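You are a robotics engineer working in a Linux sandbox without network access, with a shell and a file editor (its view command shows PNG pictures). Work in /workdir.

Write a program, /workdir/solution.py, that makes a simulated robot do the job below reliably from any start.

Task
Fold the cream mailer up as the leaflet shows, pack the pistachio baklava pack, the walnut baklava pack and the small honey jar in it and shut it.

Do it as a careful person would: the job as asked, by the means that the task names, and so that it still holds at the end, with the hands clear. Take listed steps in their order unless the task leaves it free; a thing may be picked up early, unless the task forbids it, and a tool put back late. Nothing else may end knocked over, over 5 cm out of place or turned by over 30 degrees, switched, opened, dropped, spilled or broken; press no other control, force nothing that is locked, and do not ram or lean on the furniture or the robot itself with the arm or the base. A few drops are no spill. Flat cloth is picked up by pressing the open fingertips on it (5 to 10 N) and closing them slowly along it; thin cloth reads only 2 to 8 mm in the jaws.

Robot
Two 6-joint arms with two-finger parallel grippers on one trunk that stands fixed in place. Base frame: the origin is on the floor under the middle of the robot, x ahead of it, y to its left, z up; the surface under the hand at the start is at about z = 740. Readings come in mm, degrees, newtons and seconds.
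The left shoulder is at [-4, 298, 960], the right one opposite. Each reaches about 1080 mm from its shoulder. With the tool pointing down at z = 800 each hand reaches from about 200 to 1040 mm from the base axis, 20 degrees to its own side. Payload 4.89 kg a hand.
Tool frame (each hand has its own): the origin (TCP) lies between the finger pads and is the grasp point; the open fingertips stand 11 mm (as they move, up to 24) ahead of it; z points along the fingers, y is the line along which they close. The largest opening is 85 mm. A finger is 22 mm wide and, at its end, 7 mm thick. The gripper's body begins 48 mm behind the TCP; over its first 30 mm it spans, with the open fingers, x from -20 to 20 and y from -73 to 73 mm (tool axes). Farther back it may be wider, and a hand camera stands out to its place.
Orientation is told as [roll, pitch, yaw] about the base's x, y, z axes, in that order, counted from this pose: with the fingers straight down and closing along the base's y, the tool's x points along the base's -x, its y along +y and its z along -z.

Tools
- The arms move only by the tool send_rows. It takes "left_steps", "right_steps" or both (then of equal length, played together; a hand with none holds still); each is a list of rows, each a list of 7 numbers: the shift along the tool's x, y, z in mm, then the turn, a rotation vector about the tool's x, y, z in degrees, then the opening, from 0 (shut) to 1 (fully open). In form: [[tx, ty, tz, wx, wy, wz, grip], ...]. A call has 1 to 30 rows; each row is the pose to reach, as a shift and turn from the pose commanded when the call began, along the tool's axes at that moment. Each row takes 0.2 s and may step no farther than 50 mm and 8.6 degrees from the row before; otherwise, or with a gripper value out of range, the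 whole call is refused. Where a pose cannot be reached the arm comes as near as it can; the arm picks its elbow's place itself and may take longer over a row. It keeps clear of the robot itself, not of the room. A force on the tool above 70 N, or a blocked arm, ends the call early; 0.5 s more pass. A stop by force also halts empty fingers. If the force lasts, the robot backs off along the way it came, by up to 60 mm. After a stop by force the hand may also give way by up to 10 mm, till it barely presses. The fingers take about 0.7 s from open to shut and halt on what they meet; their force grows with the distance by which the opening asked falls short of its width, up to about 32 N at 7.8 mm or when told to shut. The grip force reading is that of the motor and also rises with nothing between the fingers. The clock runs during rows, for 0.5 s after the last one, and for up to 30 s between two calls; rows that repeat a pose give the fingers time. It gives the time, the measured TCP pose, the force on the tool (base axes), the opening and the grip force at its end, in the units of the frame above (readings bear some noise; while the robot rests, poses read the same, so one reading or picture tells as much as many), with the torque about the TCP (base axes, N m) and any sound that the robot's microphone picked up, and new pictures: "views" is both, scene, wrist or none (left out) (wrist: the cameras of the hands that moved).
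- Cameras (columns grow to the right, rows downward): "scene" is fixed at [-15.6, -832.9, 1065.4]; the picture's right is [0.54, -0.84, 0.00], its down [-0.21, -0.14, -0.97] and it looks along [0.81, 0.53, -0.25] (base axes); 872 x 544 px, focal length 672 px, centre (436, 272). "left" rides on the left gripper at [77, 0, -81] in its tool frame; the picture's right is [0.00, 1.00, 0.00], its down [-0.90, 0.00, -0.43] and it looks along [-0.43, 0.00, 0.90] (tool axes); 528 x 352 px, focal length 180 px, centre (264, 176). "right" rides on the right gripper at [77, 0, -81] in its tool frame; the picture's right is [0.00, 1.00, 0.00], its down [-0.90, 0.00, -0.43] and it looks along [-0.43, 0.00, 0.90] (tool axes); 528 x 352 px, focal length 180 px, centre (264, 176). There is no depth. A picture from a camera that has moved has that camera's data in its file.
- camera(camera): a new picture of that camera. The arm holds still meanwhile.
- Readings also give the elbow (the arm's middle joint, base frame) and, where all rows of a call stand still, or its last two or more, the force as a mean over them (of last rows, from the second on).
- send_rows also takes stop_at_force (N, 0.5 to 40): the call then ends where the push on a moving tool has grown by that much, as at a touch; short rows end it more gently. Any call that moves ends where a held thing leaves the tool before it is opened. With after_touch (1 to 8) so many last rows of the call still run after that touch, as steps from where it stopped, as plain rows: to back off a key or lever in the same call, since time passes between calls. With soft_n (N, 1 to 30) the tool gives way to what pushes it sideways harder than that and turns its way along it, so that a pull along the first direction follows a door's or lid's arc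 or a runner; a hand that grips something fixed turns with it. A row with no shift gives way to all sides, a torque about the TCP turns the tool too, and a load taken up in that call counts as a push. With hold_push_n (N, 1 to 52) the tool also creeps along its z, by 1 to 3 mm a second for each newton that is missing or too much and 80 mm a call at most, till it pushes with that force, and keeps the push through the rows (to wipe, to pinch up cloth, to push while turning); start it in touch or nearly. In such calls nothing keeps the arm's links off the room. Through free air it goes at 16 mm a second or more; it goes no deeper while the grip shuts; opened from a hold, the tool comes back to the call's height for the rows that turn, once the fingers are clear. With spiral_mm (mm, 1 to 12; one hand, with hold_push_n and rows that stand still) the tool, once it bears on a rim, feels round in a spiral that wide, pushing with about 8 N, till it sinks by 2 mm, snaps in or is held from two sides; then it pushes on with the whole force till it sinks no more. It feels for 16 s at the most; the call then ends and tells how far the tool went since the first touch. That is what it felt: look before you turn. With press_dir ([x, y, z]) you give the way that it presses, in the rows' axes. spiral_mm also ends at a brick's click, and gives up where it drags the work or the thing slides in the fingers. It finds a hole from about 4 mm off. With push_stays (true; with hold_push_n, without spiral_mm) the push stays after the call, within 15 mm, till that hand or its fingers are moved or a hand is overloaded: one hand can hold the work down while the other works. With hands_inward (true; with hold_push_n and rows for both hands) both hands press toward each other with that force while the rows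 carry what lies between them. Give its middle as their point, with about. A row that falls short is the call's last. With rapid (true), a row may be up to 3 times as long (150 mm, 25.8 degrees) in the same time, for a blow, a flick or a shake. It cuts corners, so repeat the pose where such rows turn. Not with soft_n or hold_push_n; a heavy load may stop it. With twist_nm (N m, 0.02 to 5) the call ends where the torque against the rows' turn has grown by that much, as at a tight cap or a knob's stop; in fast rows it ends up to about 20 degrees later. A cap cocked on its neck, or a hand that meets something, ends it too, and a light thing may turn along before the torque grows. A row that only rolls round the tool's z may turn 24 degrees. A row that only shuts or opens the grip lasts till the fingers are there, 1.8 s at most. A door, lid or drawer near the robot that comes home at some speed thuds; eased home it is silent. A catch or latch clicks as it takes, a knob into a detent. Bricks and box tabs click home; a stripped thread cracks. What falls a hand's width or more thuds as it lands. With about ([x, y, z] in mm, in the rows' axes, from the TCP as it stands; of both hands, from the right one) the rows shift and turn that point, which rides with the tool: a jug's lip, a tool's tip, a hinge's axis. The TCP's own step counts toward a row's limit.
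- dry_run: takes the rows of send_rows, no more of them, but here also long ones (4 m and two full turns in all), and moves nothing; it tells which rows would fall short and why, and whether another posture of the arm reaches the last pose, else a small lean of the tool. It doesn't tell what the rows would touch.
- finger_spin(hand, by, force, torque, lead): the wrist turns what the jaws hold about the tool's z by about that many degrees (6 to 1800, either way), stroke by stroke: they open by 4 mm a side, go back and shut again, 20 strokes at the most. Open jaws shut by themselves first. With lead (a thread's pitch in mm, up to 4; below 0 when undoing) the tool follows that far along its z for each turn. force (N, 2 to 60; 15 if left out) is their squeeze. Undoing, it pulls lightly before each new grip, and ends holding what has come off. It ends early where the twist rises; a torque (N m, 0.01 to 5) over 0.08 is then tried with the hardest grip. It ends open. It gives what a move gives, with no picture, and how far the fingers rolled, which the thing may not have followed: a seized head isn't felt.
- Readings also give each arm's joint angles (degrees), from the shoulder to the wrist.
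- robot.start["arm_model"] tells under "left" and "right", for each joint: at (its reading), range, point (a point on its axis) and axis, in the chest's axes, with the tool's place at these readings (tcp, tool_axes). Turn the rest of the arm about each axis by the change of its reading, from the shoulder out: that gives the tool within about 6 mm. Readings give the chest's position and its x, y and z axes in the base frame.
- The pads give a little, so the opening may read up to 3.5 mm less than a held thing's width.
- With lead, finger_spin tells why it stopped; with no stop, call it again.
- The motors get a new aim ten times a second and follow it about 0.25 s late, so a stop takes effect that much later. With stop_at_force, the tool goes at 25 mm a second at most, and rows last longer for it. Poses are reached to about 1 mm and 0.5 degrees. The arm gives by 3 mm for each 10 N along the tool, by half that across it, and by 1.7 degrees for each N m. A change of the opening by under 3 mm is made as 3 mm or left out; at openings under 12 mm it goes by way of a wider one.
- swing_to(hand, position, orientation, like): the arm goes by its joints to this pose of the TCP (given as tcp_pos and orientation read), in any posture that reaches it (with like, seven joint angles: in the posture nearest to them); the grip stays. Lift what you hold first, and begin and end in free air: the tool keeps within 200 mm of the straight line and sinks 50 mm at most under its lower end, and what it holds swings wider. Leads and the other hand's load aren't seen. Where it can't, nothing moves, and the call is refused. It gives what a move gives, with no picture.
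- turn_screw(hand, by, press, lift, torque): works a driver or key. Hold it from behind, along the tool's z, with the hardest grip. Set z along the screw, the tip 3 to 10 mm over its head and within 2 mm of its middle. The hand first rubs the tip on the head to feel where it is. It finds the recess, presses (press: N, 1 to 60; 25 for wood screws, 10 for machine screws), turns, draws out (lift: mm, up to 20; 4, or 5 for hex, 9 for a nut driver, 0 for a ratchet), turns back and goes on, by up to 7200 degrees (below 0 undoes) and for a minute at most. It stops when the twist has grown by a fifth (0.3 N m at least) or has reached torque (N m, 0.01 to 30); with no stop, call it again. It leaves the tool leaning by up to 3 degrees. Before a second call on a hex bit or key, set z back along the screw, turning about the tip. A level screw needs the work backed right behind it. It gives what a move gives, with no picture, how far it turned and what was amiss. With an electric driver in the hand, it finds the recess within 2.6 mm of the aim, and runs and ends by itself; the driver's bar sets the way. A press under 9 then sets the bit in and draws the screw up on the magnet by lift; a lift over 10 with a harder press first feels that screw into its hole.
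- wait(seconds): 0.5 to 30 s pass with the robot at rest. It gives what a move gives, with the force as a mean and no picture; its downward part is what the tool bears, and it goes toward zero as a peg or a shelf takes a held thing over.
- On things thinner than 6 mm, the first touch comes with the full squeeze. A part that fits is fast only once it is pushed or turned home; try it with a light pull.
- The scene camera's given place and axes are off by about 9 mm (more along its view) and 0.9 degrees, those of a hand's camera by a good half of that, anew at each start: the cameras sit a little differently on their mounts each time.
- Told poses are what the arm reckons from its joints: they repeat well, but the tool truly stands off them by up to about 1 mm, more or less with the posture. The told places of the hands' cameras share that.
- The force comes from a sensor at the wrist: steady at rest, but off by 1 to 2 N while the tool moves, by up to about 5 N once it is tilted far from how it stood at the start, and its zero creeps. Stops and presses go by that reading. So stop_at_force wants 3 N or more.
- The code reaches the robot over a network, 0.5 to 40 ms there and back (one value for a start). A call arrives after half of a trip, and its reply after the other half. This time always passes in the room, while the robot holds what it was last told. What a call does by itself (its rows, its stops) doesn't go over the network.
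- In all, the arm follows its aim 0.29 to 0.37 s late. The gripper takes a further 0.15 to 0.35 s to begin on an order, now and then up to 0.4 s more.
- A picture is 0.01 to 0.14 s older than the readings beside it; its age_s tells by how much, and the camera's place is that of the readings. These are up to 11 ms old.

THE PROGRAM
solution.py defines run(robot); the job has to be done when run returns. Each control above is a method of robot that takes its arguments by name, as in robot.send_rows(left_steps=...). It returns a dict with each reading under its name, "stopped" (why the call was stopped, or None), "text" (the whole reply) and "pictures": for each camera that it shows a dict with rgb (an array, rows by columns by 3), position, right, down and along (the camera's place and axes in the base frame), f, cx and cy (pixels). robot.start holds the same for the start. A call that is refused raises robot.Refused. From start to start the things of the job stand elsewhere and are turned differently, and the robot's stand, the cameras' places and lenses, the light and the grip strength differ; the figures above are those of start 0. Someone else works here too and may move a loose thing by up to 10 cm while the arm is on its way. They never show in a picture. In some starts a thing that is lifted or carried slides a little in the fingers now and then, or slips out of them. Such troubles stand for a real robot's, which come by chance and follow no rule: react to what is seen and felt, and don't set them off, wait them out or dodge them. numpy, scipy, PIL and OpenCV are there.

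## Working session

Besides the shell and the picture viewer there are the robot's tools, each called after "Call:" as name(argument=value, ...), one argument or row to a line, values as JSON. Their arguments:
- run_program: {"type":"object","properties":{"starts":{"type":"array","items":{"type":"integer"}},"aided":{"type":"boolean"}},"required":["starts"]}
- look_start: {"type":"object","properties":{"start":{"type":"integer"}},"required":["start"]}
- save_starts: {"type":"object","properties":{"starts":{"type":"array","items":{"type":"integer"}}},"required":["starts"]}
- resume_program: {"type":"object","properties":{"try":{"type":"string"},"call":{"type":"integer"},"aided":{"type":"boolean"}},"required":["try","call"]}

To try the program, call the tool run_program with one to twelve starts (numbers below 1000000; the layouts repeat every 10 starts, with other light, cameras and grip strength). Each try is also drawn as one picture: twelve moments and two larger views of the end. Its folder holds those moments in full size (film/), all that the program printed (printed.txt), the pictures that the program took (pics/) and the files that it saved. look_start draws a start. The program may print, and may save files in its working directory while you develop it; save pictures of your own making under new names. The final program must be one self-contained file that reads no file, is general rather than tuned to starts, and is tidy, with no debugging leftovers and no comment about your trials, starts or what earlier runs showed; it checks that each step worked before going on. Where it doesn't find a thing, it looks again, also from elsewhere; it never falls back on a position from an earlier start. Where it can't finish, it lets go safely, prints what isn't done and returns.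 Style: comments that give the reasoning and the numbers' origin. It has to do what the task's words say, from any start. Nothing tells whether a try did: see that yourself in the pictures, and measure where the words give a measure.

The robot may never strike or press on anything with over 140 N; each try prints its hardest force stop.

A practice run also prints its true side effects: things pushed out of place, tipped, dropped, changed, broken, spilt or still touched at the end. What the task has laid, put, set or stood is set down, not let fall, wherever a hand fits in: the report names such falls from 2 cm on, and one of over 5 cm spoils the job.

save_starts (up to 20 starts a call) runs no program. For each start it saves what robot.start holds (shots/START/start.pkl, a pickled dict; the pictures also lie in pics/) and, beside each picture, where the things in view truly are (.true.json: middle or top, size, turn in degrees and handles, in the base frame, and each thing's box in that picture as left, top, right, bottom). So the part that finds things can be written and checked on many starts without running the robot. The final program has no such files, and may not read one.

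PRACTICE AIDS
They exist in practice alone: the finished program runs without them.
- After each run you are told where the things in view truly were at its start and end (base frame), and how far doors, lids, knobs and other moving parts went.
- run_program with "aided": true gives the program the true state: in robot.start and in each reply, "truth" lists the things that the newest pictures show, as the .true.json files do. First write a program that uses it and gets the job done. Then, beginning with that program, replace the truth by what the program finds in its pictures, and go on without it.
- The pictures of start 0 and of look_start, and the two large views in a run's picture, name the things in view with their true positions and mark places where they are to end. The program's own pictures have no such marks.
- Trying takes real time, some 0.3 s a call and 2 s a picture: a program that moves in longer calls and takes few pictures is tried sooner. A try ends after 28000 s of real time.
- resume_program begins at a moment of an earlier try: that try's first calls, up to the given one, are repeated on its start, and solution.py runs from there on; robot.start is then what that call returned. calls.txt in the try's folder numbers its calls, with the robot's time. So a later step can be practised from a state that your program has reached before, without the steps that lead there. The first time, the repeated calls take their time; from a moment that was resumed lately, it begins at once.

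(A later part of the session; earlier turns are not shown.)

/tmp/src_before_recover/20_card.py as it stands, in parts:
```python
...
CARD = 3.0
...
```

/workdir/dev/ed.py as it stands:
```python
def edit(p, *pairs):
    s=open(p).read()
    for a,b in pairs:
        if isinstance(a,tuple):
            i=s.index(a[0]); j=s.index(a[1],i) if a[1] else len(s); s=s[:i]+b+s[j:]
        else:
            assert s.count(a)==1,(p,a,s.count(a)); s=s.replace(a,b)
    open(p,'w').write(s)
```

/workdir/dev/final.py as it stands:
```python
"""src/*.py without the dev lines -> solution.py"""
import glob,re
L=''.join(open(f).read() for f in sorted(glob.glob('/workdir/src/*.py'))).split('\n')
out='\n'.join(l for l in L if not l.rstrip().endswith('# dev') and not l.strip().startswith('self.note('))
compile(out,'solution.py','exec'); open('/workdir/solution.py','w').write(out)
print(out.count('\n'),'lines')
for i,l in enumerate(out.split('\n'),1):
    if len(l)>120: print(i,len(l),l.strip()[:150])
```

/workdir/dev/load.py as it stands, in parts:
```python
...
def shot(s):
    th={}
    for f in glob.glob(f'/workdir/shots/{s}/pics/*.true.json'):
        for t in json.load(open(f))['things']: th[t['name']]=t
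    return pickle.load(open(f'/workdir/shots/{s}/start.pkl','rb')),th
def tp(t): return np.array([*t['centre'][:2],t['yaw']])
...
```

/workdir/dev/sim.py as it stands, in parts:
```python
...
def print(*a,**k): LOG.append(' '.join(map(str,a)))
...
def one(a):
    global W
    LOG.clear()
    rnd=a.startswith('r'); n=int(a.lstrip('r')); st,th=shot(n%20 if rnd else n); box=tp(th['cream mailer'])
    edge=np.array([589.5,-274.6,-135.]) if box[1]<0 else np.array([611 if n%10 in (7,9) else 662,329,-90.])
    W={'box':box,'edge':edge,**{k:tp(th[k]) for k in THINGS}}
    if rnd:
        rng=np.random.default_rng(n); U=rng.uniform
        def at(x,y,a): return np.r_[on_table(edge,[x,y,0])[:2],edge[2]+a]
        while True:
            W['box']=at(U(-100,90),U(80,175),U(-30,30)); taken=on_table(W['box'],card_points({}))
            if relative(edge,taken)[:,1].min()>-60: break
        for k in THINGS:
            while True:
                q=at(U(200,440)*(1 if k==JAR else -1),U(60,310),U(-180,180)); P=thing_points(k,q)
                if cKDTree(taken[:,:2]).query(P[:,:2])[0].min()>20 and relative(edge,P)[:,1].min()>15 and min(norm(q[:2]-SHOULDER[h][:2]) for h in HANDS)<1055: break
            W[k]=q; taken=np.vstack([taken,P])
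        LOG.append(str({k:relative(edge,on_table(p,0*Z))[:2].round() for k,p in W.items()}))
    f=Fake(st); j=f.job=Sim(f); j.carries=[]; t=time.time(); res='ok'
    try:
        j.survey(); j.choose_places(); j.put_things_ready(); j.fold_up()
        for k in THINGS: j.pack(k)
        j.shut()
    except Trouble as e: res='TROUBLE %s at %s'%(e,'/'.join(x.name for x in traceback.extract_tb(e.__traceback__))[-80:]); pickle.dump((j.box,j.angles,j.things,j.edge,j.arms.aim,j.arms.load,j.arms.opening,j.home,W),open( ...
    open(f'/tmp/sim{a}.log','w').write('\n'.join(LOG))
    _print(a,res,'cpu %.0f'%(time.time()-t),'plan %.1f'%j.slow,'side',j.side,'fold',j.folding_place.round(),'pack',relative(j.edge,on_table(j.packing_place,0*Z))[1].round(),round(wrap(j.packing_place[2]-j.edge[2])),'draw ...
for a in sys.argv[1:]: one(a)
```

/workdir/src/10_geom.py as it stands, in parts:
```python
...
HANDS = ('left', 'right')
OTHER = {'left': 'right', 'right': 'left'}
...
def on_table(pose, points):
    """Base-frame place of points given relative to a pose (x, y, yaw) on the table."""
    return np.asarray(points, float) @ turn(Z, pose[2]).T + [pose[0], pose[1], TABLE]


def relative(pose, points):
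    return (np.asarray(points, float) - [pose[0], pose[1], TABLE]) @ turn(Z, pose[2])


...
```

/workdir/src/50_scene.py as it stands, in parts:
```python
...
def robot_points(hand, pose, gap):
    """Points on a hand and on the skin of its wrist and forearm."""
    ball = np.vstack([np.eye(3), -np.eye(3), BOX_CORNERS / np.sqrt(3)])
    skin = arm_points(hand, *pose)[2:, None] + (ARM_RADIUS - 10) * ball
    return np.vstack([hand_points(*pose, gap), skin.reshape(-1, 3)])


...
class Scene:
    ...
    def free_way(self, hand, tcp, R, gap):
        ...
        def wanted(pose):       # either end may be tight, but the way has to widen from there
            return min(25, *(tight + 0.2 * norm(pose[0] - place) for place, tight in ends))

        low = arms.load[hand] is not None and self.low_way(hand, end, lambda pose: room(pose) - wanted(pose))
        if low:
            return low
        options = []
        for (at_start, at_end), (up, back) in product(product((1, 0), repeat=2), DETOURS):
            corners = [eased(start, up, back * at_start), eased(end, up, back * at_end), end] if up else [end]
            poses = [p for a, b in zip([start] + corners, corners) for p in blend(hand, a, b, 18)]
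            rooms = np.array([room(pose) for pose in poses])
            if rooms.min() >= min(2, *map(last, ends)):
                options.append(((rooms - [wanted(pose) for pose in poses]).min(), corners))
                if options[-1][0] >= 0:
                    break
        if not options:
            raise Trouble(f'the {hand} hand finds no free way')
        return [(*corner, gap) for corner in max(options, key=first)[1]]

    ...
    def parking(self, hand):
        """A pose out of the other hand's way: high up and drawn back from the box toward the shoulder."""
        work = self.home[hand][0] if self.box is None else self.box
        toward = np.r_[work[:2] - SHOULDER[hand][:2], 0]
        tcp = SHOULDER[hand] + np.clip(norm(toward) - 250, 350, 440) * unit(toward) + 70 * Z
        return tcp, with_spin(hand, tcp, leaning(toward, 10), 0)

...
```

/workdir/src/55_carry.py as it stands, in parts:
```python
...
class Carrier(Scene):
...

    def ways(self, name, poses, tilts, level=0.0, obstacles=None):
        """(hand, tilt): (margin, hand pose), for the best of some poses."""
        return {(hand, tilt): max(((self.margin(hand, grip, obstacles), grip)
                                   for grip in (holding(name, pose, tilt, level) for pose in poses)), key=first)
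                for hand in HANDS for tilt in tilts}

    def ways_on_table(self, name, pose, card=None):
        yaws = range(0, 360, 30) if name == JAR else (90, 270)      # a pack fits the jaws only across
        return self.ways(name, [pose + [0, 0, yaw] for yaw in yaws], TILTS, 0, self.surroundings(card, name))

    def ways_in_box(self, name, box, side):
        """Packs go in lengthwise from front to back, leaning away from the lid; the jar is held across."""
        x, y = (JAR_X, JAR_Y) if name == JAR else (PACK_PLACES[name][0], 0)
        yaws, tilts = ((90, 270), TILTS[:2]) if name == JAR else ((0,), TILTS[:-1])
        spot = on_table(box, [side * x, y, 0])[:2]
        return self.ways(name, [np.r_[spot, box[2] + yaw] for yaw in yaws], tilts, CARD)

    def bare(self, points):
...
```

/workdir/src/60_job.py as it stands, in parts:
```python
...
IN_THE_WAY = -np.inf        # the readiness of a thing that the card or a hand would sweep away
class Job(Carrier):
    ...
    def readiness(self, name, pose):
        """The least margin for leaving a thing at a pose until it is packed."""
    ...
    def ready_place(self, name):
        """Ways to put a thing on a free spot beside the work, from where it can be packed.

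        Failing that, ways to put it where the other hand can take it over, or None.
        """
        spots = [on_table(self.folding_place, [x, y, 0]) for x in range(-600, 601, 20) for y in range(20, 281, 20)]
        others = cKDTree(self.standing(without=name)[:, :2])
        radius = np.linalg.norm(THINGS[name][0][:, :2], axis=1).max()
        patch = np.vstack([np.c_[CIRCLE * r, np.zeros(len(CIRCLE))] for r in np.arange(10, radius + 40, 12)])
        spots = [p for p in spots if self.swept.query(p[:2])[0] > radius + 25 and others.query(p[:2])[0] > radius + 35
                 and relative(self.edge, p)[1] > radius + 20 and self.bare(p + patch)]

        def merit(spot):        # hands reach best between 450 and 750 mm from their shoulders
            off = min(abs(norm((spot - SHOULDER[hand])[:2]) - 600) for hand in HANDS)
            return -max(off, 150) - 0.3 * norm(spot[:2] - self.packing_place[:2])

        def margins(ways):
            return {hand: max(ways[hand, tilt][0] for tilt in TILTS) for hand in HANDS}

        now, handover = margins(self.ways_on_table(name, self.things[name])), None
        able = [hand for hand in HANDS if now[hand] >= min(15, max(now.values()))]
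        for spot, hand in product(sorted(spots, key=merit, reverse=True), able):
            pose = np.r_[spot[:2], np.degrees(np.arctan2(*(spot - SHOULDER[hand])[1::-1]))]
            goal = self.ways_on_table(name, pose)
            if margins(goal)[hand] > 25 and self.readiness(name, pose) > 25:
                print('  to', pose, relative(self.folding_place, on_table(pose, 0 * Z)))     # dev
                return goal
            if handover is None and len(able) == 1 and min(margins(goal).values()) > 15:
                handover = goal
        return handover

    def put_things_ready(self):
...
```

```bash
cd /workdir && cat /tmp/simr201.log | cut -c1-250; grep "cpu" /tmp/rand1.txt | sed 's/cpu.*draws/draws/' | cut -c1-260 | head -30
```

```text
{'box': array([ 88., 131.]), 'edge': array([0., 0.]), 'pistachio baklava pack': array([-342.,  231.]), 'walnut baklava pack': array([-261.,   83.]), 'small honey jar': array([386., 192.])}
place (np.float64(27.289801083601912), array([ 627.5, -281.8, -135. ]), 1)
place (48.515664134499026, array([ 700.8, -326.8, -105. ]), 1)
ready? pistachio baklava pack -18.127872593181728
  to [ 358.8 -776.8  -50.1] [540. 160.   0.]
  pick pistachio baklava pack right 35.2001550243479 [ 0.3  0.4 -0.9]
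  seen (array([ 994.7, -196.1, -127.9]), 0.9) [0. 0. 0.]
  gap 44.0 0
  down [ 0.  0. -4.] [ 0.  0. 30.]
ready? walnut baklava pack -inf
ready? small honey jar 31.36646582259971
ready? pistachio baklava pack 45.84693038069477
ready? walnut baklava pack -inf
ready? small honey jar 31.36646582259971
ready? pistachio baklava pack 45.84693038069477
ready? walnut baklava pack -inf
ready? small honey jar 31.36646582259971
ready? pistachio baklava pack 45.84693038069477
ready? walnut baklava pack -inf
ready? small honey jar 31.36646582259971
r201 TROUBLE there is no place to put the walnut baklava pack ready at one/put_things_ready draws 0 {'reach': 49, 'spin': 110, 'q5': 70, 'q6': 67, 'stray': -165, 'arm-arm': 114, 'arm-hand': 75} 
r200 ok draws 0 {'reach': 21, 'spin': 37, 'q5': (11, 'shut/lower_lid/leave_wing'), 'q6': 26, 'stray': -159, 'arm-arm': 42, 'arm-hand': 52} 
r202 ok draws 0 {'reach': 36, 'spin': 38, 'q5': 28, 'q6': 38, 'stray': -127, 'arm-arm': 42, 'arm-hand': 52} 
r203 ok draws 0 {'reach': 15, 'spin': 38, 'q5': (12, 'shut/lower_lid/leave_wing'), 'q6': 26, 'stray': -191, 'arm-arm': 42, 'arm-hand': 52} 
r204 ok draws 1 {'reach': 20, 'spin': 37, 'q5': (11, 'shut/lower_lid/leave_wing'), 'q6': 26, 'stray': -147, 'arm-arm': 42, 'arm-hand': 52} 
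r205 ok draws 0 {'reach': 18, 'spin': 37, 'q5': (11, 'shut/lower_lid/leave_wing'), 'q6': 26, 'stray': -127, 'arm-arm': 42, 'arm-hand': 52} 
r206 ok draws 0 {'reach': 38, 'spin': 52, 'q5': 20, 'q6': 35, 'stray': -233, 'arm-arm': 42, 'arm-hand': 52} 
r207 ok draws 0 {'reach': 18, 'spin': 35, 'q5': 21, 'q6': 41, 'stray': -57, 'arm-arm': 42, 'arm-hand': 52} 
r208 ok draws 1 {'reach': 14, 'spin': 38, 'q5': (11, 'shut/lower_lid/leave_wing'), 'q6': 26, 'stray': -150, 'arm-arm': 42, 'arm-hand': 52} 
r209 ok draws 0 {'reach': 19, 'spin': 36, 'q5': 21, 'q6': 41, 'stray': -79, 'arm-arm': 42, 'arm-hand': 52} 
r211 ok draws 1 {'reach': 8, 'spin': 38, 'q5': (12, 'shut/lower_lid/leave_wing'), 'q6': 26, 'stray': -103, 'arm-arm': 42, 'arm-hand': 52} 
r210 ok draws 0 {'reach': 7, 'spin': 38, 'q5': (12, 'shut/lower_lid/leave_wing'), 'q6': 26, 'stray': -159, 'arm-arm': 42, 'arm-hand': 52} 
r212 ok draws 0 {'reach': 29, 'spin': 46, 'q5': 23, 'q6': 36, 'stray': -179, 'arm-arm': 42, 'arm-hand': 52} 
r213 ok draws 0 {'reach': 20, 'spin': 37, 'q5': (11, 'shut/lower_lid/leave_wing'), 'q6': 26, 'stray': -160, 'arm-arm': 42, 'arm-hand': 52} 
r214 ok draws 0 {'reach': 6, 'spin': 38, 'q5': (12, 'shut/lower_lid/leave_wing'), 'q6': 26, 'stray': -129, 'arm-arm': 42, 'arm-hand': 52} 
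r215 ok draws 1 {'reach': 13, 'spin': 37, 'q5': (11, 'shut/lower_lid/leave_wing'), 'q6': 26, 'stray': -140, 'arm-arm': 42, 'arm-hand': 52} 
r216 ok draws 0 {'reach': 35, 'spin': 39, 'q5': 27, 'q6': 38, 'stray': -206, 'arm-arm': 42, 'arm-hand': 52} 
r217 ok draws 0 {'reach': 19, 'spin': 35, 'q5': 21, 'q6': 41, 'stray': -143, 'arm-arm': 42, 'arm-hand': 52} 
r218 ok draws 0 {'reach': 10, 'spin': 38, 'q5': (12, 'shut/lower_lid/leave_wing'), 'q6': 26, 'stray': -152, 'arm-arm': 42, 'arm-hand': 52} 
r219 ok draws 0 {'reach': 17, 'spin': 35, 'q5': 21, 'q6': 41, 'stray': -72, 'arm-arm': 42, 'arm-hand': 52} 
r220 ok draws 1 {'reach': 7, 'spin': 37, 'q5': (12, 'shut/lower_lid/leave_wing'), 'q6': 26, 'stray': -139, 'arm-arm': 42, 'arm-hand': 52} 
r221 ok draws 0 {'reach': 9, 'spin': 38, 'q5': (12, 'shut/lower_lid/leave_wing'), 'q6': 26, 'stray': -170, 'arm-arm': 42, 'arm-hand': 52} 
r222 ok draws 1 {'reach': 12, 'spin': 35, 'q5': 21, 'q6': 42, 'stray': -64, 'arm-arm': 42, 'arm-hand': 48} 
r223 ok draws 0 {'reach': 7, 'spin': 38, 'q5': (12, 'shut/lower_lid/leave_wing'), 'q6': 26, 'stray': -193, 'arm-arm': 42, 'arm-hand': 52} 
r224 ok draws 1 {'reach': 16, 'spin': 37, 'q5': (11, 'shut/lower_lid/leave_wing'), 'q6': 26, 'stray': -146, 'arm-arm': 42, 'arm-hand': 52} 
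r225 ok draws 1 {'reach': 10, 'spin': 38, 'q5': (12, 'shut/lower_lid/leave_wing'), 'q6': 26, 'stray': -135, 'arm-arm': 42, 'arm-hand': 52} 
r226 ok draws 0 {'reach': 29, 'spin': 35, 'q5': 25, 'q6': 40, 'stray': -152, 'arm-arm': 42, 'arm-hand': 52} 
r227 ok draws 0 {'reach': 19, 'spin': 31, 'q5': 18, 'q6': 42, 'stray': -20, 'arm-arm': 42, 'arm-hand': 39} 
```

```bash
cd /workdir && python3 - <<'E'
exec(open('dev/ed.py').read())
edit('dev/sim.py',
("""    rnd=a.startswith('r'); n=int(a.lstrip('r'));""","""    rnd=a[0] in 'rme'; n=int(a.lstrip('rme'));"""),
("""        rng=np.random.default_rng(n); U=rng.uniform
""","""        rng=np.random.default_rng(n); U=rng.uniform
        if a[0]=='e': edge=edge+[U(-60,30),U(-80,80),U(-15,15)]
        if a[0]=='m' or a[0]=='e' and n%2:
            edge=edge*[1,-1,-1]+[0,0,-180]; st0=st; st=dict(st)
            for h in HANDS: st[h+'_tcp_pos']=np.array(st0[OTHER[h]+'_tcp_pos'])*[1,-1,1]
"""),
("""LOG.append(str({k:""","""LOG.append(str(edge)+str({k:"""))
edit('src/60_job.py',
('''        Failing that, ways to put it where the other hand can take it over, or None.
''','''        Failing that, ways to put it where the other hand can take it over; failing that, if it
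        cannot stay, ways to the best spot there is. Else None.
'''),
('''        now, handover = margins(self.ways_on_table(name, self.things[name])), None
''','''        now, handover, makeshift = margins(self.ways_on_table(name, self.things[name])), None, (IN_THE_WAY, None)
'''),
('''            if margins(goal)[hand] > 25 and self.readiness(name, pose) > 25:
                print('  to', pose, relative(self.folding_place, on_table(pose, 0 * Z)))     # dev
                return goal
            if handover is None and len(able) == 1 and min(margins(goal).values()) > 15:
                handover = goal
        return handover
''','''            if margins(goal)[hand] > (0 if must_go else 25):
                margin = min(margins(goal)[hand], self.readiness(name, pose))
                if margin > 25:
                    print('  to', pose, relative(self.folding_place, on_table(pose, 0 * Z)))     # dev
                    return goal
                makeshift = max(makeshift, (margin, goal), key=first)
            if handover is None and len(able) == 1 and min(margins(goal).values()) > 15:
                handover = goal
        return handover or (makeshift[1] if must_go else None)
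'''),
('''        able = [hand for hand''','''        must_go = self.readiness(name, self.things[name]) == IN_THE_WAY
        able = [hand for hand'''))
E
python3 dev/sim.py r201 | cut -c1-250; cut -c1-200 /tmp/simr201.log | head -30
```

```text
r201 ok cpu 67 plan 3.3 side 1 fold [ 628. -282. -135.] pack 116.0 30 draws 0 {'reach': 7, 'spin': 38, 'q5': (12, 'shut/lower_lid/leave_wing'), 'q6': 26, 'stray': -165, 'arm-arm': 42, 'arm-hand': 52} 
      pr~(-423,96) h60 d191 n38 | wr~(-347,-45) h40 d89 n10 | wr~(-336,70) h40 d92 n7 | pr>(517,-208) h83 d98 n25 | wr>(-253,115) h83 d-26 n19 | sr>(401,-145) h83 d122 n17
[ 589.5 -274.6 -135. ]{'box': array([ 88., 131.]), 'edge': array([0., 0.]), 'pistachio baklava pack': array([-342.,  231.]), 'walnut baklava pack': array([-261.,   83.]), 'small honey jar': array([386
place (np.float64(27.289801083601912), array([ 627.5, -281.8, -135. ]), 1)
place (48.515664134499026, array([ 700.8, -326.8, -105. ]), 1)
ready? pistachio baklava pack -18.127872593181728
  to [ 358.8 -776.8  -50.1] [540. 160.   0.]
  pick pistachio baklava pack right 35.2001550243479 [ 0.3  0.4 -0.9]
  seen (array([ 994.7, -196.1, -127.9]), 0.9) [0. 0. 0.]
  gap 44.0 0
  down [ 0.  0. -4.] [ 0.  0. 30.]
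ready? walnut baklava pack -inf
  pick walnut baklava pack right 65.57395912786843 [ 0.1 -0.1 -1. ]
  seen (array([ 832.4, -148.4, -238.6]), 0.9) [0. 0. 0.]
  gap 44.0 0
  down [ 0.  0. -4.] [ 0.  0. 30.]
ready? small honey jar 31.36646582259971
ready? pistachio baklava pack 45.84693038069477
ready? walnut baklava pack -11.740072761867994
  pick walnut baklava pack right 66.81540584178154 [ 0.2  0.  -1. ]
  seen (array([ 911.6, -253.3,  191.1]), 0.9) [0. 0. 0.]
  gap 44.0 0
  down [ 0.  0. -4.] [ 0.  0. 30.]
ready? small honey jar 31.36646582259971
ready? pistachio baklava pack 45.84693038069477
ready? walnut baklava pack -11.740072761867994
ready? small honey jar 31.36646582259971
ready? pistachio baklava pack 45.84693038069477
ready? walnut baklava pack -11.740072761867994
ready? small honey jar 31.36646582259971
edge [-100.8  -97.2]
  slide [  9.4 177.3   0.7] left [ 2.2 41.4  0.3] agreed 1.00 [ 0.  0. 30.] [0. 0. 0.]
```

```bash
cd /workdir && (for i in $(seq 300 319); do echo m$i; done | OMP_NUM_THREADS=1 timeout 570 xargs -P 2 -n 1 python3 dev/sim.py > /tmp/rand2.txt 2>&1); grep -c " ok cpu" /tmp/rand2.txt; grep "TROUBLE\|Error" /tmp/rand2.txt | cut -c1-220
```

```text
7
AttributeError: 'NoneType' object has no attribute 'round'
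AttributeError: 'NoneType' object has no attribute 'round'
AttributeError: 'NoneType' object has no attribute 'round'
AttributeError: 'NoneType' object has no attribute 'round'
AttributeError: 'NoneType' object has no attribute 'round'
AttributeError: 'NoneType' object has no attribute 'round'
m309 TROUBLE the left hand finds no free way at one/pack/insist/<genexpr>/put_in/park/travel/travel/free_way/free_way cpu 38 plan 2.7 side 1 fold [ 643. -306.  -90.] pack 101.0 0 draws 0 {'reach': 18, 'spin': 85, 'q5': 1
AttributeError: 'NoneType' object has no attribute 'round'
AttributeError: 'NoneType' object has no attribute 'round'
AttributeError: 'NoneType' object has no attribute 'round'
AttributeError: 'NoneType' object has no attribute 'round'
AttributeError: 'NoneType' object has no attribute 'round'
AttributeError: 'NoneType' object has no attribute 'round'
```

```bash
cd /workdir && sed -i "s/'fold',j.folding_place.round(),'pack',relative(j.edge,on_table(j.packing_place,0\*Z))\[1\].round(),round(wrap(j.packing_place\[2\]-j.edge\[2\])),/*(['fold',j.folding_place.round(),'pack',relative(j.edge,on_table(j.packing_place,0*Z))[1].round(),round(wrap(j.packing_place[2]-j.edge[2]))] if j.packing_place is not None else []),/" dev/sim.py; grep " ok cpu" /tmp/rand2.txt | cut -c1-200; python3 dev/sim.py m300 | cut -c1-250; cat /tmp/simm300.log | cut -c1-250; grep -B7 "m309 TROUBLE" /tmp/rand2.txt | cut -c1-250; python3 - <<'E'
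exec(open('/workdir/dev/load.py').read())
for s in range(10):
    st,th=shot(s); print(s,np.array(st['left_tcp_pos']),np.array(st['right_tcp_pos']),st['left_orientation'],tp(th['cream mailer']))
E
```

```text
m302 ok cpu 36 plan 5.1 side 1 fold [ 694. -263.  -90.] pack 101.0 0 draws 0 {'reach': 8, 'spin': 35, 'q5': 21, 'q6': 44, 'stray': -50, 'arm-arm': 41, 'arm-hand': 46} 
m306 ok cpu 31 plan 2.7 side 1 fold [ 694. -200.  -90.] pack 101.0 0 draws 0 {'reach': 30, 'spin': 35, 'q5': 25, 'q6': 40, 'stray': -141, 'arm-arm': 42, 'arm-hand': 52} 
m307 ok cpu 41 plan 2.4 side 1 fold [ 643. -199.  -90.] pack 101.0 0 draws 0 {'reach': 17, 'spin': 35, 'q5': 21, 'q6': 41, 'stray': -53, 'arm-arm': 42, 'arm-hand': 24} 
m312 ok cpu 29 plan 1.6 side 1 fold [ 694. -133.  -90.] pack 101.0 0 draws 0 {'reach': 40, 'spin': 36, 'q5': 25, 'q6': 37, 'stray': -230, 'arm-arm': 42, 'arm-hand': 52} 
m316 ok cpu 30 plan 1.7 side 1 fold [ 694. -227.  -90.] pack 101.0 0 draws 0 {'reach': 18, 'spin': 35, 'q5': 23, 'q6': 42, 'stray': -158, 'arm-arm': 41, 'arm-hand': 50} 
m317 ok cpu 30 plan 2.0 side 1 fold [ 643. -307.  -90.] pack 101.0 0 draws 0 {'reach': 18, 'spin': 30, 'q5': 18, 'q6': 42, 'stray': -85, 'arm-arm': 32, 'arm-hand': 37} 
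m319 ok cpu 28 plan 2.8 side 1 fold [ 643. -199.  -90.] pack 101.0 0 draws 0 {'reach': 18, 'spin': 35, 'q5': 21, 'q6': 41, 'stray': -71, 'arm-arm': 42, 'arm-hand': 52} 
m300 TROUBLE the arms reach no place to work at at one/choose_places/choose_place cpu 0 plan 0.0 side 1 draws 0 {'reach': 29, 'spin': 110, 'q5': 100, 'q6': 86, 'stray': 0, 'arm-arm': 141, 'arm-hand': 98} 
      
[589.5 274.6 -45. ]{'box': array([ 27., 133.]), 'edge': array([ 388., -388.]), 'pistachio baklava pack': array([-260.,  248.]), 'walnut baklava pack': array([-333.,  135.]), 'small honey jar': array([300., 189.])}
  from [ 696.5 -284.1  846.4] [ 0.5  0.  -0.9] to [ 363.2  101.2 1030. ] [ 0.1 -0.1 -1. ] spins -41 0 other [ 469.2 -323.5 1030. ] box [ 712.5 -266.1  -90. ]
    0 0 arm/hand/reach/stray/all [ -5.7  21.6 213.9  -0.   -5.7] [0.  0.1 0.  0.  0. ] ends -0.0 -0.0
    50 0 arm/hand/reach/stray/all [-13.5  30.7 129.6  -0.  -13.5] [0.1 0.2 0.1 0.  0.1] ends -0.0 -0.0
    110 30 arm/hand/reach/stray/all [-10.8  28.9 163.9  -0.  -10.8] [0.  0.1 0.  0.  0. ] ends -0.0 -0.0
    190 70 arm/hand/reach/stray/all [-11.8  27.5 170.1  -0.  -11.8] [0.  0.1 0.  0.  0. ] ends -0.0 -0.0
    150 200 arm/hand/reach/stray/all [-12.7  12.6 206.   -0.  -12.7] [0.  0.1 0.  0.  0. ] ends -0.0 -0.0
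    280 130 arm/hand/reach/stray/all [-12.5  26.  175.7  -0.  -12.5] [0.  0.2 0.  0.  0. ] ends -0.0 -0.0
m309 TROUBLE the left hand finds no free way at one/pack/insist/<genexpr>/put_in/park/travel/travel/free_way/free_way cpu 38 plan 2.7 side 1 fold [ 643. -306.  -90.] pack 101.0 0 draws 0 {'reach': 18, 'spin': 85, 'q5': 18, 'q6': 42, 'stray': -179, 'a
0 [ 560.3    7.1 1036.3] [ 417.  -505.4 1033.3] [0.0, 0.1, 0.0] [ 703. -388. -131.]
1 [602.9 -47.3 990.6] [ 423.6 -435.3 1052. ] [0.0, 0.0, 0.0] [ 747. -359. -119.]
2 [502.7 608.5 998.2] [560.5 -11.5 984. ] [0.0, 0.0, 0.0] [ 796.  337. -107.]
3 [ 559.2   35.3 1039.8] [ 490.3 -513.2 1012.8] [0.1, 0.0, 0.0] [ 660. -375. -128.]
4 [ 559.7   28.3 1061.8] [ 522.8 -460.4 1004.4] [0.0, 0.0, 0.0] [ 747. -294. -159.]
5 [ 558.3  -53.7 1053.2] [ 454.8 -495.2  973.4] [0.0, -0.2, 0.0] [ 705. -354. -163.]
6 [537.7 502.  985.1] [ 558.8   40.4 1060.7] [0.0, 0.0, 0.0] [ 781.  328. -118.]
7 [ 400.8  470.4 1017.6] [ 558.6  -44.5 1071.4] [0.0, 0.0, 0.0] [787. 249. -83.]
8 [ 560.6  -16.6 1076.3] [ 468.2 -412.9 1078.2] [0.0, 0.0, 0.1] [ 699. -322. -126.]
9 [ 402.6  465.5 1005.4] [ 558.9  -44.6 1028.3] [0.0, 0.1, -0.2] [746. 281. -82.]
```

```bash
cd /workdir && python3 - <<'E'
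exec(open('dev/ed.py').read())
edit('dev/sim.py',("""        def at(x,y,a):""","""        W['edge']=edge
        def at(x,y,a):"""))
edit('src/55_carry.py',
('''        return self.ways(name, [np.r_[spot, box[2] + yaw] for yaw in yaws], tilts, CARD)
''','''        parked = {OTHER[hand]: cKDTree(robot_points(hand, self.parking(hand), 85)) for hand in HANDS}
        return self.ways(name, [np.r_[spot, box[2] + yaw] for yaw in yaws], tilts, CARD, parked)
'''),
('''    def ways(self, name, poses, tilts, level=0.0, obstacles=None):''','''    def ways(self, name, poses, tilts, level, obstacles):'''))
E
(for i in 309 300 301 303 304 305 308 310 311 313 314 315 318 329 339 327 337; do echo m$i; done | OMP_NUM_THREADS=1 timeout 570 xargs -P 2 -n 1 python3 dev/sim.py > /tmp/rand2.txt 2>&1); grep "cpu" /tmp/rand2.txt | cut -c1-230; grep Error /tmp/rand2.txt
```

```text
m300 ok cpu 28 plan 2.0 side -1 fold [660. 250. -45.] pack 116.0 -30 draws 0 {'reach': 8, 'spin': 38, 'q5': (13, 'shut/lower_lid/leave_wing'), 'q6': 24, 'stray': -107, 'arm-arm': 42, 'arm-hand': 52} 
m309 TROUBLE the left hand finds no free way at one/pack/insist/<genexpr>/put_in/park/travel/travel/free_way/free_way cpu 28 plan 2.0 side 1 fold [ 643. -306.  -90.] pack 102.0 0 draws 0 {'reach': 18, 'spin': 85, 'q5': 18, 'q6': 4
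m303 ok cpu 30 plan 1.8 side -1 fold [627. 283. -45.] pack 116.0 -30 draws 0 {'reach': 22, 'spin': 37, 'q5': (12, 'shut/lower_lid/leave_wing'), 'q6': 26, 'stray': -114, 'arm-arm': 42, 'arm-hand': 52} 
m301 ok cpu 31 plan 2.1 side -1 fold [624. 286. -45.] pack 116.0 -30 draws 0 {'reach': 18, 'spin': 37, 'q5': (11, 'shut/lower_lid/leave_wing'), 'q6': 26, 'stray': -134, 'arm-arm': 42, 'arm-hand': 52} 
m304 ok cpu 27 plan 1.7 side -1 fold [638. 271. -45.] pack 116.0 -30 draws 0 {'reach': 9, 'spin': 37, 'q5': (11, 'shut/lower_lid/leave_wing'), 'q6': 25, 'stray': -129, 'arm-arm': 42, 'arm-hand': 52} 
m305 ok cpu 29 plan 1.8 side -1 fold [630. 279. -45.] pack 116.0 -30 draws 0 {'reach': 10, 'spin': 38, 'q5': (13, 'shut/lower_lid/leave_wing'), 'q6': 26, 'stray': -135, 'arm-arm': 42, 'arm-hand': 52} 
m308 ok cpu 34 plan 1.8 side -1 fold [627. 283. -45.] pack 116.0 -30 draws 0 {'reach': 21, 'spin': 38, 'q5': (12, 'shut/lower_lid/leave_wing'), 'q6': 26, 'stray': -155, 'arm-arm': 42, 'arm-hand': 52} 
m310 ok cpu 32 plan 2.1 side -1 fold [632. 277. -45.] pack 116.0 -30 draws 0 {'reach': 11, 'spin': 38, 'q5': (13, 'shut/lower_lid/leave_wing'), 'q6': 26, 'stray': -134, 'arm-arm': 42, 'arm-hand': 52} 
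m311 ok cpu 38 plan 2.3 side -1 fold [625. 284. -45.] pack 116.0 -30 draws 0 {'reach': 22, 'spin': 37, 'q5': (11, 'shut/lower_lid/leave_wing'), 'q6': 26, 'stray': -114, 'arm-arm': 42, 'arm-hand': 52} 
m313 ok cpu 39 plan 2.7 side -1 fold [633. 276. -45.] pack 116.0 -30 draws 0 {'reach': 11, 'spin': 38, 'q5': (13, 'shut/lower_lid/leave_wing'), 'q6': 26, 'stray': -86, 'arm-arm': 42, 'arm-hand': 52} 
m315 ok cpu 35 plan 2.1 side -1 fold [647. 262. -45.] pack 116.0 -30 draws 0 {'reach': 19, 'spin': 38, 'q5': (13, 'shut/lower_lid/leave_wing'), 'q6': 25, 'stray': -120, 'arm-arm': 42, 'arm-hand': 52} 
m314 ok cpu 38 plan 2.5 side -1 fold [630. 279. -45.] pack 116.0 -30 draws 0 {'reach': 9, 'spin': 38, 'q5': (12, 'shut/lower_lid/leave_wing'), 'q6': 26, 'stray': -128, 'arm-arm': 42, 'arm-hand': 52} 
m329 ok cpu 43 plan 2.9 side 1 fold [ 643. -194.  -90.] pack 102.0 0 draws 0 {'reach': 19, 'spin': 36, 'q5': 21, 'q6': 40, 'stray': -103, 'arm-arm': 42, 'arm-hand': 25} 
m318 ok cpu 45 plan 2.9 side -1 fold [628. 282. -45.] pack 116.0 -30 draws 0 {'reach': 6, 'spin': 38, 'q5': (12, 'shut/lower_lid/leave_wing'), 'q6': 26, 'stray': -161, 'arm-arm': 42, 'arm-hand': 52} 
m339 ok cpu 33 plan 1.8 side 1 fold [ 643. -195.  -90.] pack 102.0 0 draws 0 {'reach': 19, 'spin': 36, 'q5': 21, 'q6': 41, 'stray': -73, 'arm-arm': 42, 'arm-hand': 52} 
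m327 TROUBLE the left hand finds no free way at one/pack/insist/<genexpr>/put_in/park/travel/travel/free_way/free_way cpu 37 plan 1.9 side 1 fold [ 643. -310.  -90.] pack 102.0 0 draws 0 {'reach': 18, 'spin': 84, 'q5': 18, 'q6': 4
m337 ok cpu 36 plan 1.9 side 1 fold [ 643. -224.  -90.] pack 102.0 0 draws 0 {'reach': 9, 'spin': 33, 'q5': 20, 'q6': 43, 'stray': -162, 'arm-arm': 38, 'arm-hand': 49} 
```

```bash
cd /workdir && (for i in $(seq 400 425); do echo e$i; done | OMP_NUM_THREADS=1 timeout 570 xargs -P 2 -n 1 python3 dev/sim.py > /tmp/rand3.txt 2>&1); grep -c " ok cpu" /tmp/rand3.txt; grep "TROUBLE\|Error" /tmp/rand3.txt | cut -c1-220;  grep " ok cpu" /tmp/rand3.txt | grep "'reach': (\|'arm-arm': (\|'arm-hand': (\|'spin': (" | cut -c1-300
```

```text
22
e401 TROUBLE the arms reach no place to work at at one/choose_places/choose_place cpu 1 plan 0.0 side 1 draws 0 {'reach': 38, 'spin': 110, 'q5': 99, 'q6': 85, 'stray': 0, 'arm-arm': 122, 'arm-hand': 74} 
e408 TROUBLE the arms reach no place to work at at one/choose_places/choose_place cpu 1 plan 0.0 side 1 draws 0 {'reach': 35, 'spin': 110, 'q5': 98, 'q6': 85, 'stray': 0, 'arm-arm': 135, 'arm-hand': 91} 
e424 TROUBLE the arms reach no place to work at at one/choose_places/choose_place cpu 2 plan 0.0 side 1 draws 0 {'reach': 48, 'spin': 110, 'q5': 103, 'q6': 85, 'stray': -20, 'arm-arm': 118, 'arm-hand': 70} 
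e425 TROUBLE the arms reach no place to work at at one/choose_places/choose_place cpu 1 plan 0.0 side 1 draws 0 {'reach': 52, 'spin': 110, 'q5': 100, 'q6': 85, 'stray': 0, 'arm-arm': 142, 'arm-hand': 93} 
e404 ok cpu 36 plan 1.7 side 1 fold [ 619. -273. -141.] pack 120.0 35 draws 0 {'reach': (-1, 'shut/lower_lid/leave_wing'), 'spin': 36, 'q5': (5, 'shut/lower_lid/leave_wing'), 'q6': 24, 'stray': -44, 'arm-arm': 42, 'arm-hand': 52} 
e405 ok cpu 30 plan 2.1 side -1 fold [696. 266. -51.] pack 116.0 -30 draws 0 {'reach': (-1, 'shut/tuck_in/crease_tuck'), 'spin': 38, 'q5': 30, 'q6': 26, 'stray': -175, 'arm-arm': 42, 'arm-hand': 52} 
e409 ok cpu 34 plan 2.6 side 1 fold [ 583. -197.  -75.] pack 117.0 -10 draws 0 {'reach': (-5, 'fold_up/roll_side/travel/travel'), 'spin': 33, 'q5': (13, 'fold_up/roll_side/travel/travel'), 'q6': 40, 'stray': -44, 'arm-arm': 38, 'arm-hand': 37} 
e412 ok cpu 32 plan 2.4 side -1 fold [ 675.  205. -100.] pack 101.0 0 draws 0 {'reach': (-18, 'fold_up/raise_back_wall/travel/travel'), 'spin': 28, 'q5': 22, 'q6': 39, 'stray': -137, 'arm-arm': 42, 'arm-hand': 41} 
e413 ok cpu 53 plan 2.1 side -1 fold [597. 276. -31.] pack 123.0 -40 draws 0 {'reach': (-37, 'shut/lower_lid/leave_wing'), 'spin': 37, 'q5': (-5, 'shut/lower_lid/leave_wing'), 'q6': 24, 'stray': -55, 'arm-arm': 42, 'arm-hand': 24} 
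e419 ok cpu 31 plan 1.8 side 1 fold [ 669. -243.  -89.] pack 101.0 0 draws 0 {'reach': 33, 'spin': 32, 'q5': 25, 'q6': 43, 'stray': -191, 'arm-arm': 34, 'arm-hand': (9, 'pack/put_in/park/travel/travel')} 
e421 ok cpu 26 plan 1.9 side -1 fold [604. 317. -38.] pack 116.0 -30 draws 0 {'reach': (-70, 'shut/lower_lid/leave_wing'), 'spin': 34, 'q5': (-14, 'shut/lower_lid/leave_wing'), 'q6': 26, 'stray': -59, 'arm-arm': 42, 'arm-hand': 52} 
```

```bash
cd /workdir && grep -v "seen\|gap\|down\|slide\|^edge" /tmp/simm309.log | cut -c1-220 | awk '!s[$0]++'; for e in 401 408 424 425 413 421; do head -1 /tmp/sime$e.log | cut -c1-60; done
```

```text
[ 611. -329.  -90.]{'box': array([ 17., 103.]), 'edge': array([0., 0.]), 'pistachio baklava pack': array([-327.,  135.]), 'walnut baklava pack': array([-425.,  215.]), 'small honey jar': array([324., 201.])}
place (np.float64(52.837676079319635), array([ 643. , -306.1,  -90. ]), 1)
place (65.55, array([ 712.5, -266.1,  -90. ]), 1)
ready? pistachio baklava pack 52.620967267979985
ready? walnut baklava pack 21.639037013618584
ready? small honey jar 56.5
  pick pistachio baklava pack right 64.83337290219566 [ 0.  0. -1.]
  pick walnut baklava pack left 16.489609661164216 [ 0.3 -0.4 -0.9]
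[591.9 293.1 -31.7]{'box': array([ 62., 167.]), 'edge': arra
[ 583.4 -320.4 -143.7]{'box': array([-96., 124.]), 'edge': a
[ 596.5 -313.9 -141.8]{'box': array([ 51., 140.]), 'edge': a
[537.5 326.3 -33. ]{'box': array([ 38., 161.]), 'edge': arra
[533.7 276.8 -31. ]{'box': array([-85., 175.]), 'edge': arra
[545.9 322.  -38.1]{'box': array([ 69., 167.]), 'edge': arra
```

```bash
cd /workdir && python3 - <<'E'
exec(open('dev/ed.py').read())
edit('src/50_scene.py',
('''            if rooms.min() >= min(2, *map(last, ends)):
                options.append(((rooms - [wanted(pose) for pose in poses]).min(), corners))
                if options[-1][0] >= 0:
                    break
''','''            graze = min(rooms.min() - min(2, *map(last, ends)), 0)
            if graze > -6:      # as a last resort: the arms are reckoned about that much too thick
                options.append(((graze, (rooms - [wanted(pose) for pose in poses]).min()), corners))
                if min(options[-1][0]) >= 0:
                    break
'''))
E
(for i in m309 m327 0 1 2 3 4 5 6 7 8 9; do echo $i; done | OMP_NUM_THREADS=1 timeout 570 xargs -P 2 -n 1 python3 dev/sim.py > /tmp/rand4.txt 2>&1); cut -c1-175 /tmp/rand4.txt | sed "s/cpu.*draws/draws/; s/'q5'.*//"
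```

```text
m309 ok draws 0 {'reach': 18, 'spin': 30, 
      pr>(-256,27) h83 d61 n19 | wl>(-356,108) h83 d92 n19 | sr>(380,95) h83 d61 n17
m327 ok draws 0 {'reach': 18, 'spin': 30, 
      pl>(-178,144) h83 d43 n22 | wl>(-338,121) h83 d78 n19 | sr>(477,166) h83 d82 n22
0 ok draws 1 {'reach': 6, 'spin': 37, 
      pr~(-311,-62) h40 d76 n28 | wr~(-316,62) h60 d171 n32 | pr>(361,-77) h83 d98 n17 | wr>(437,-185) h83 d116 n20 | sr>(247,-200) h83 d65 n17
1 ok draws 0 {'reach': 9, 'spin': 38, 
      pr~(-257,71) h40 d169 n27 | wr~(-172,171) h60 d148 n31 | pr>(362,-76) h83 d98 n17 | wr>(437,-185) h83 d116 n20 | sr>(282,-219) h83 d66 n17
2 ok draws 0 {'reach': 33, 'spin': 40, 
      pl~(178,-110) h40 d80 n30 | sl~(-330,272) h40 d72 n29 | pl>(-293,-7) h83 d92 n13 | wl>(452,89) h83 d92 n21 | sl>(432,-24) h83 d76 n17
3 ok draws 1 {'reach': 16, 'spin': 37, 
      pr~(-446,59) h40 d125 n32 | wr~(-316,144) h59 d171 n32 | pr>(362,-74) h83 d98 n17 | wr>(438,-183) h83 d116 n21 | sr>(262,-166) h83 d102 n32
4 ok draws 0 {'reach': 11, 'spin': 37, 
      pr~(-240,-87) h60 d106 n31 | wr~(-324,25) h40 d232 n38 | sr~(271,208) h40 d92 n7 | pr>(367,-145) h83 d98 n18 | wr>(502,-153) h83 d116 n22 | sr>(246,-164) h83 d96 n22
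5 ok draws 0 {'reach': 16, 'spin': 37, 
      pr~(-271,-218) h60 d72 n33 | wr~(-272,-100) h60 d177 n35 | pr>(425,-86) h83 d98 n21 | wr>(502,-194) h83 d116 n25 | sr>(289,-96) h83 d122 n29
6 ok draws 0 {'reach': 33, 'spin': 38, 
      sl~(-351,188) h40 d71 n6 | pl>(519,94) h83 d92 n25 | wl>(415,39) h83 d66 n25 | sl>(-313,-27) h83 d73 n16
7 ok draws 0 {'reach': 18, 'spin': 35, 
      pl>(375,21) h95 d92 n18 | wl>(413,183) h83 d92 n20 | sl>(-248,27) h83 d82 n14
8 ok draws 0 {'reach': 9, 'spin': 38, 
      pr~(-320,51) h40 d111 n29 | wr~(-191,200) h60 d252 n31 | pr>(322,-142) h83 d98 n16 | wr>(459,-110) h83 d116 n21 | sr>(315,0) h83 d122 n16
9 ok draws 0 {'reach': 24, 'spin': 31, 
      sl~(-272,-52) h40 d71 n6 | pl>(239,211) h83 d75 n25 | wl>(305,17) h83 d53 n15 | sl>(-332,-29) h83 d72 n18
```

```bash
cd /workdir && python3 dev/final.py && python3 dev/unused.py && cp solution.py dev/final_v102.py
```

```text
2407 lines
unused ['_']
undefined []
self.? []
__init__ {'hand'}
```

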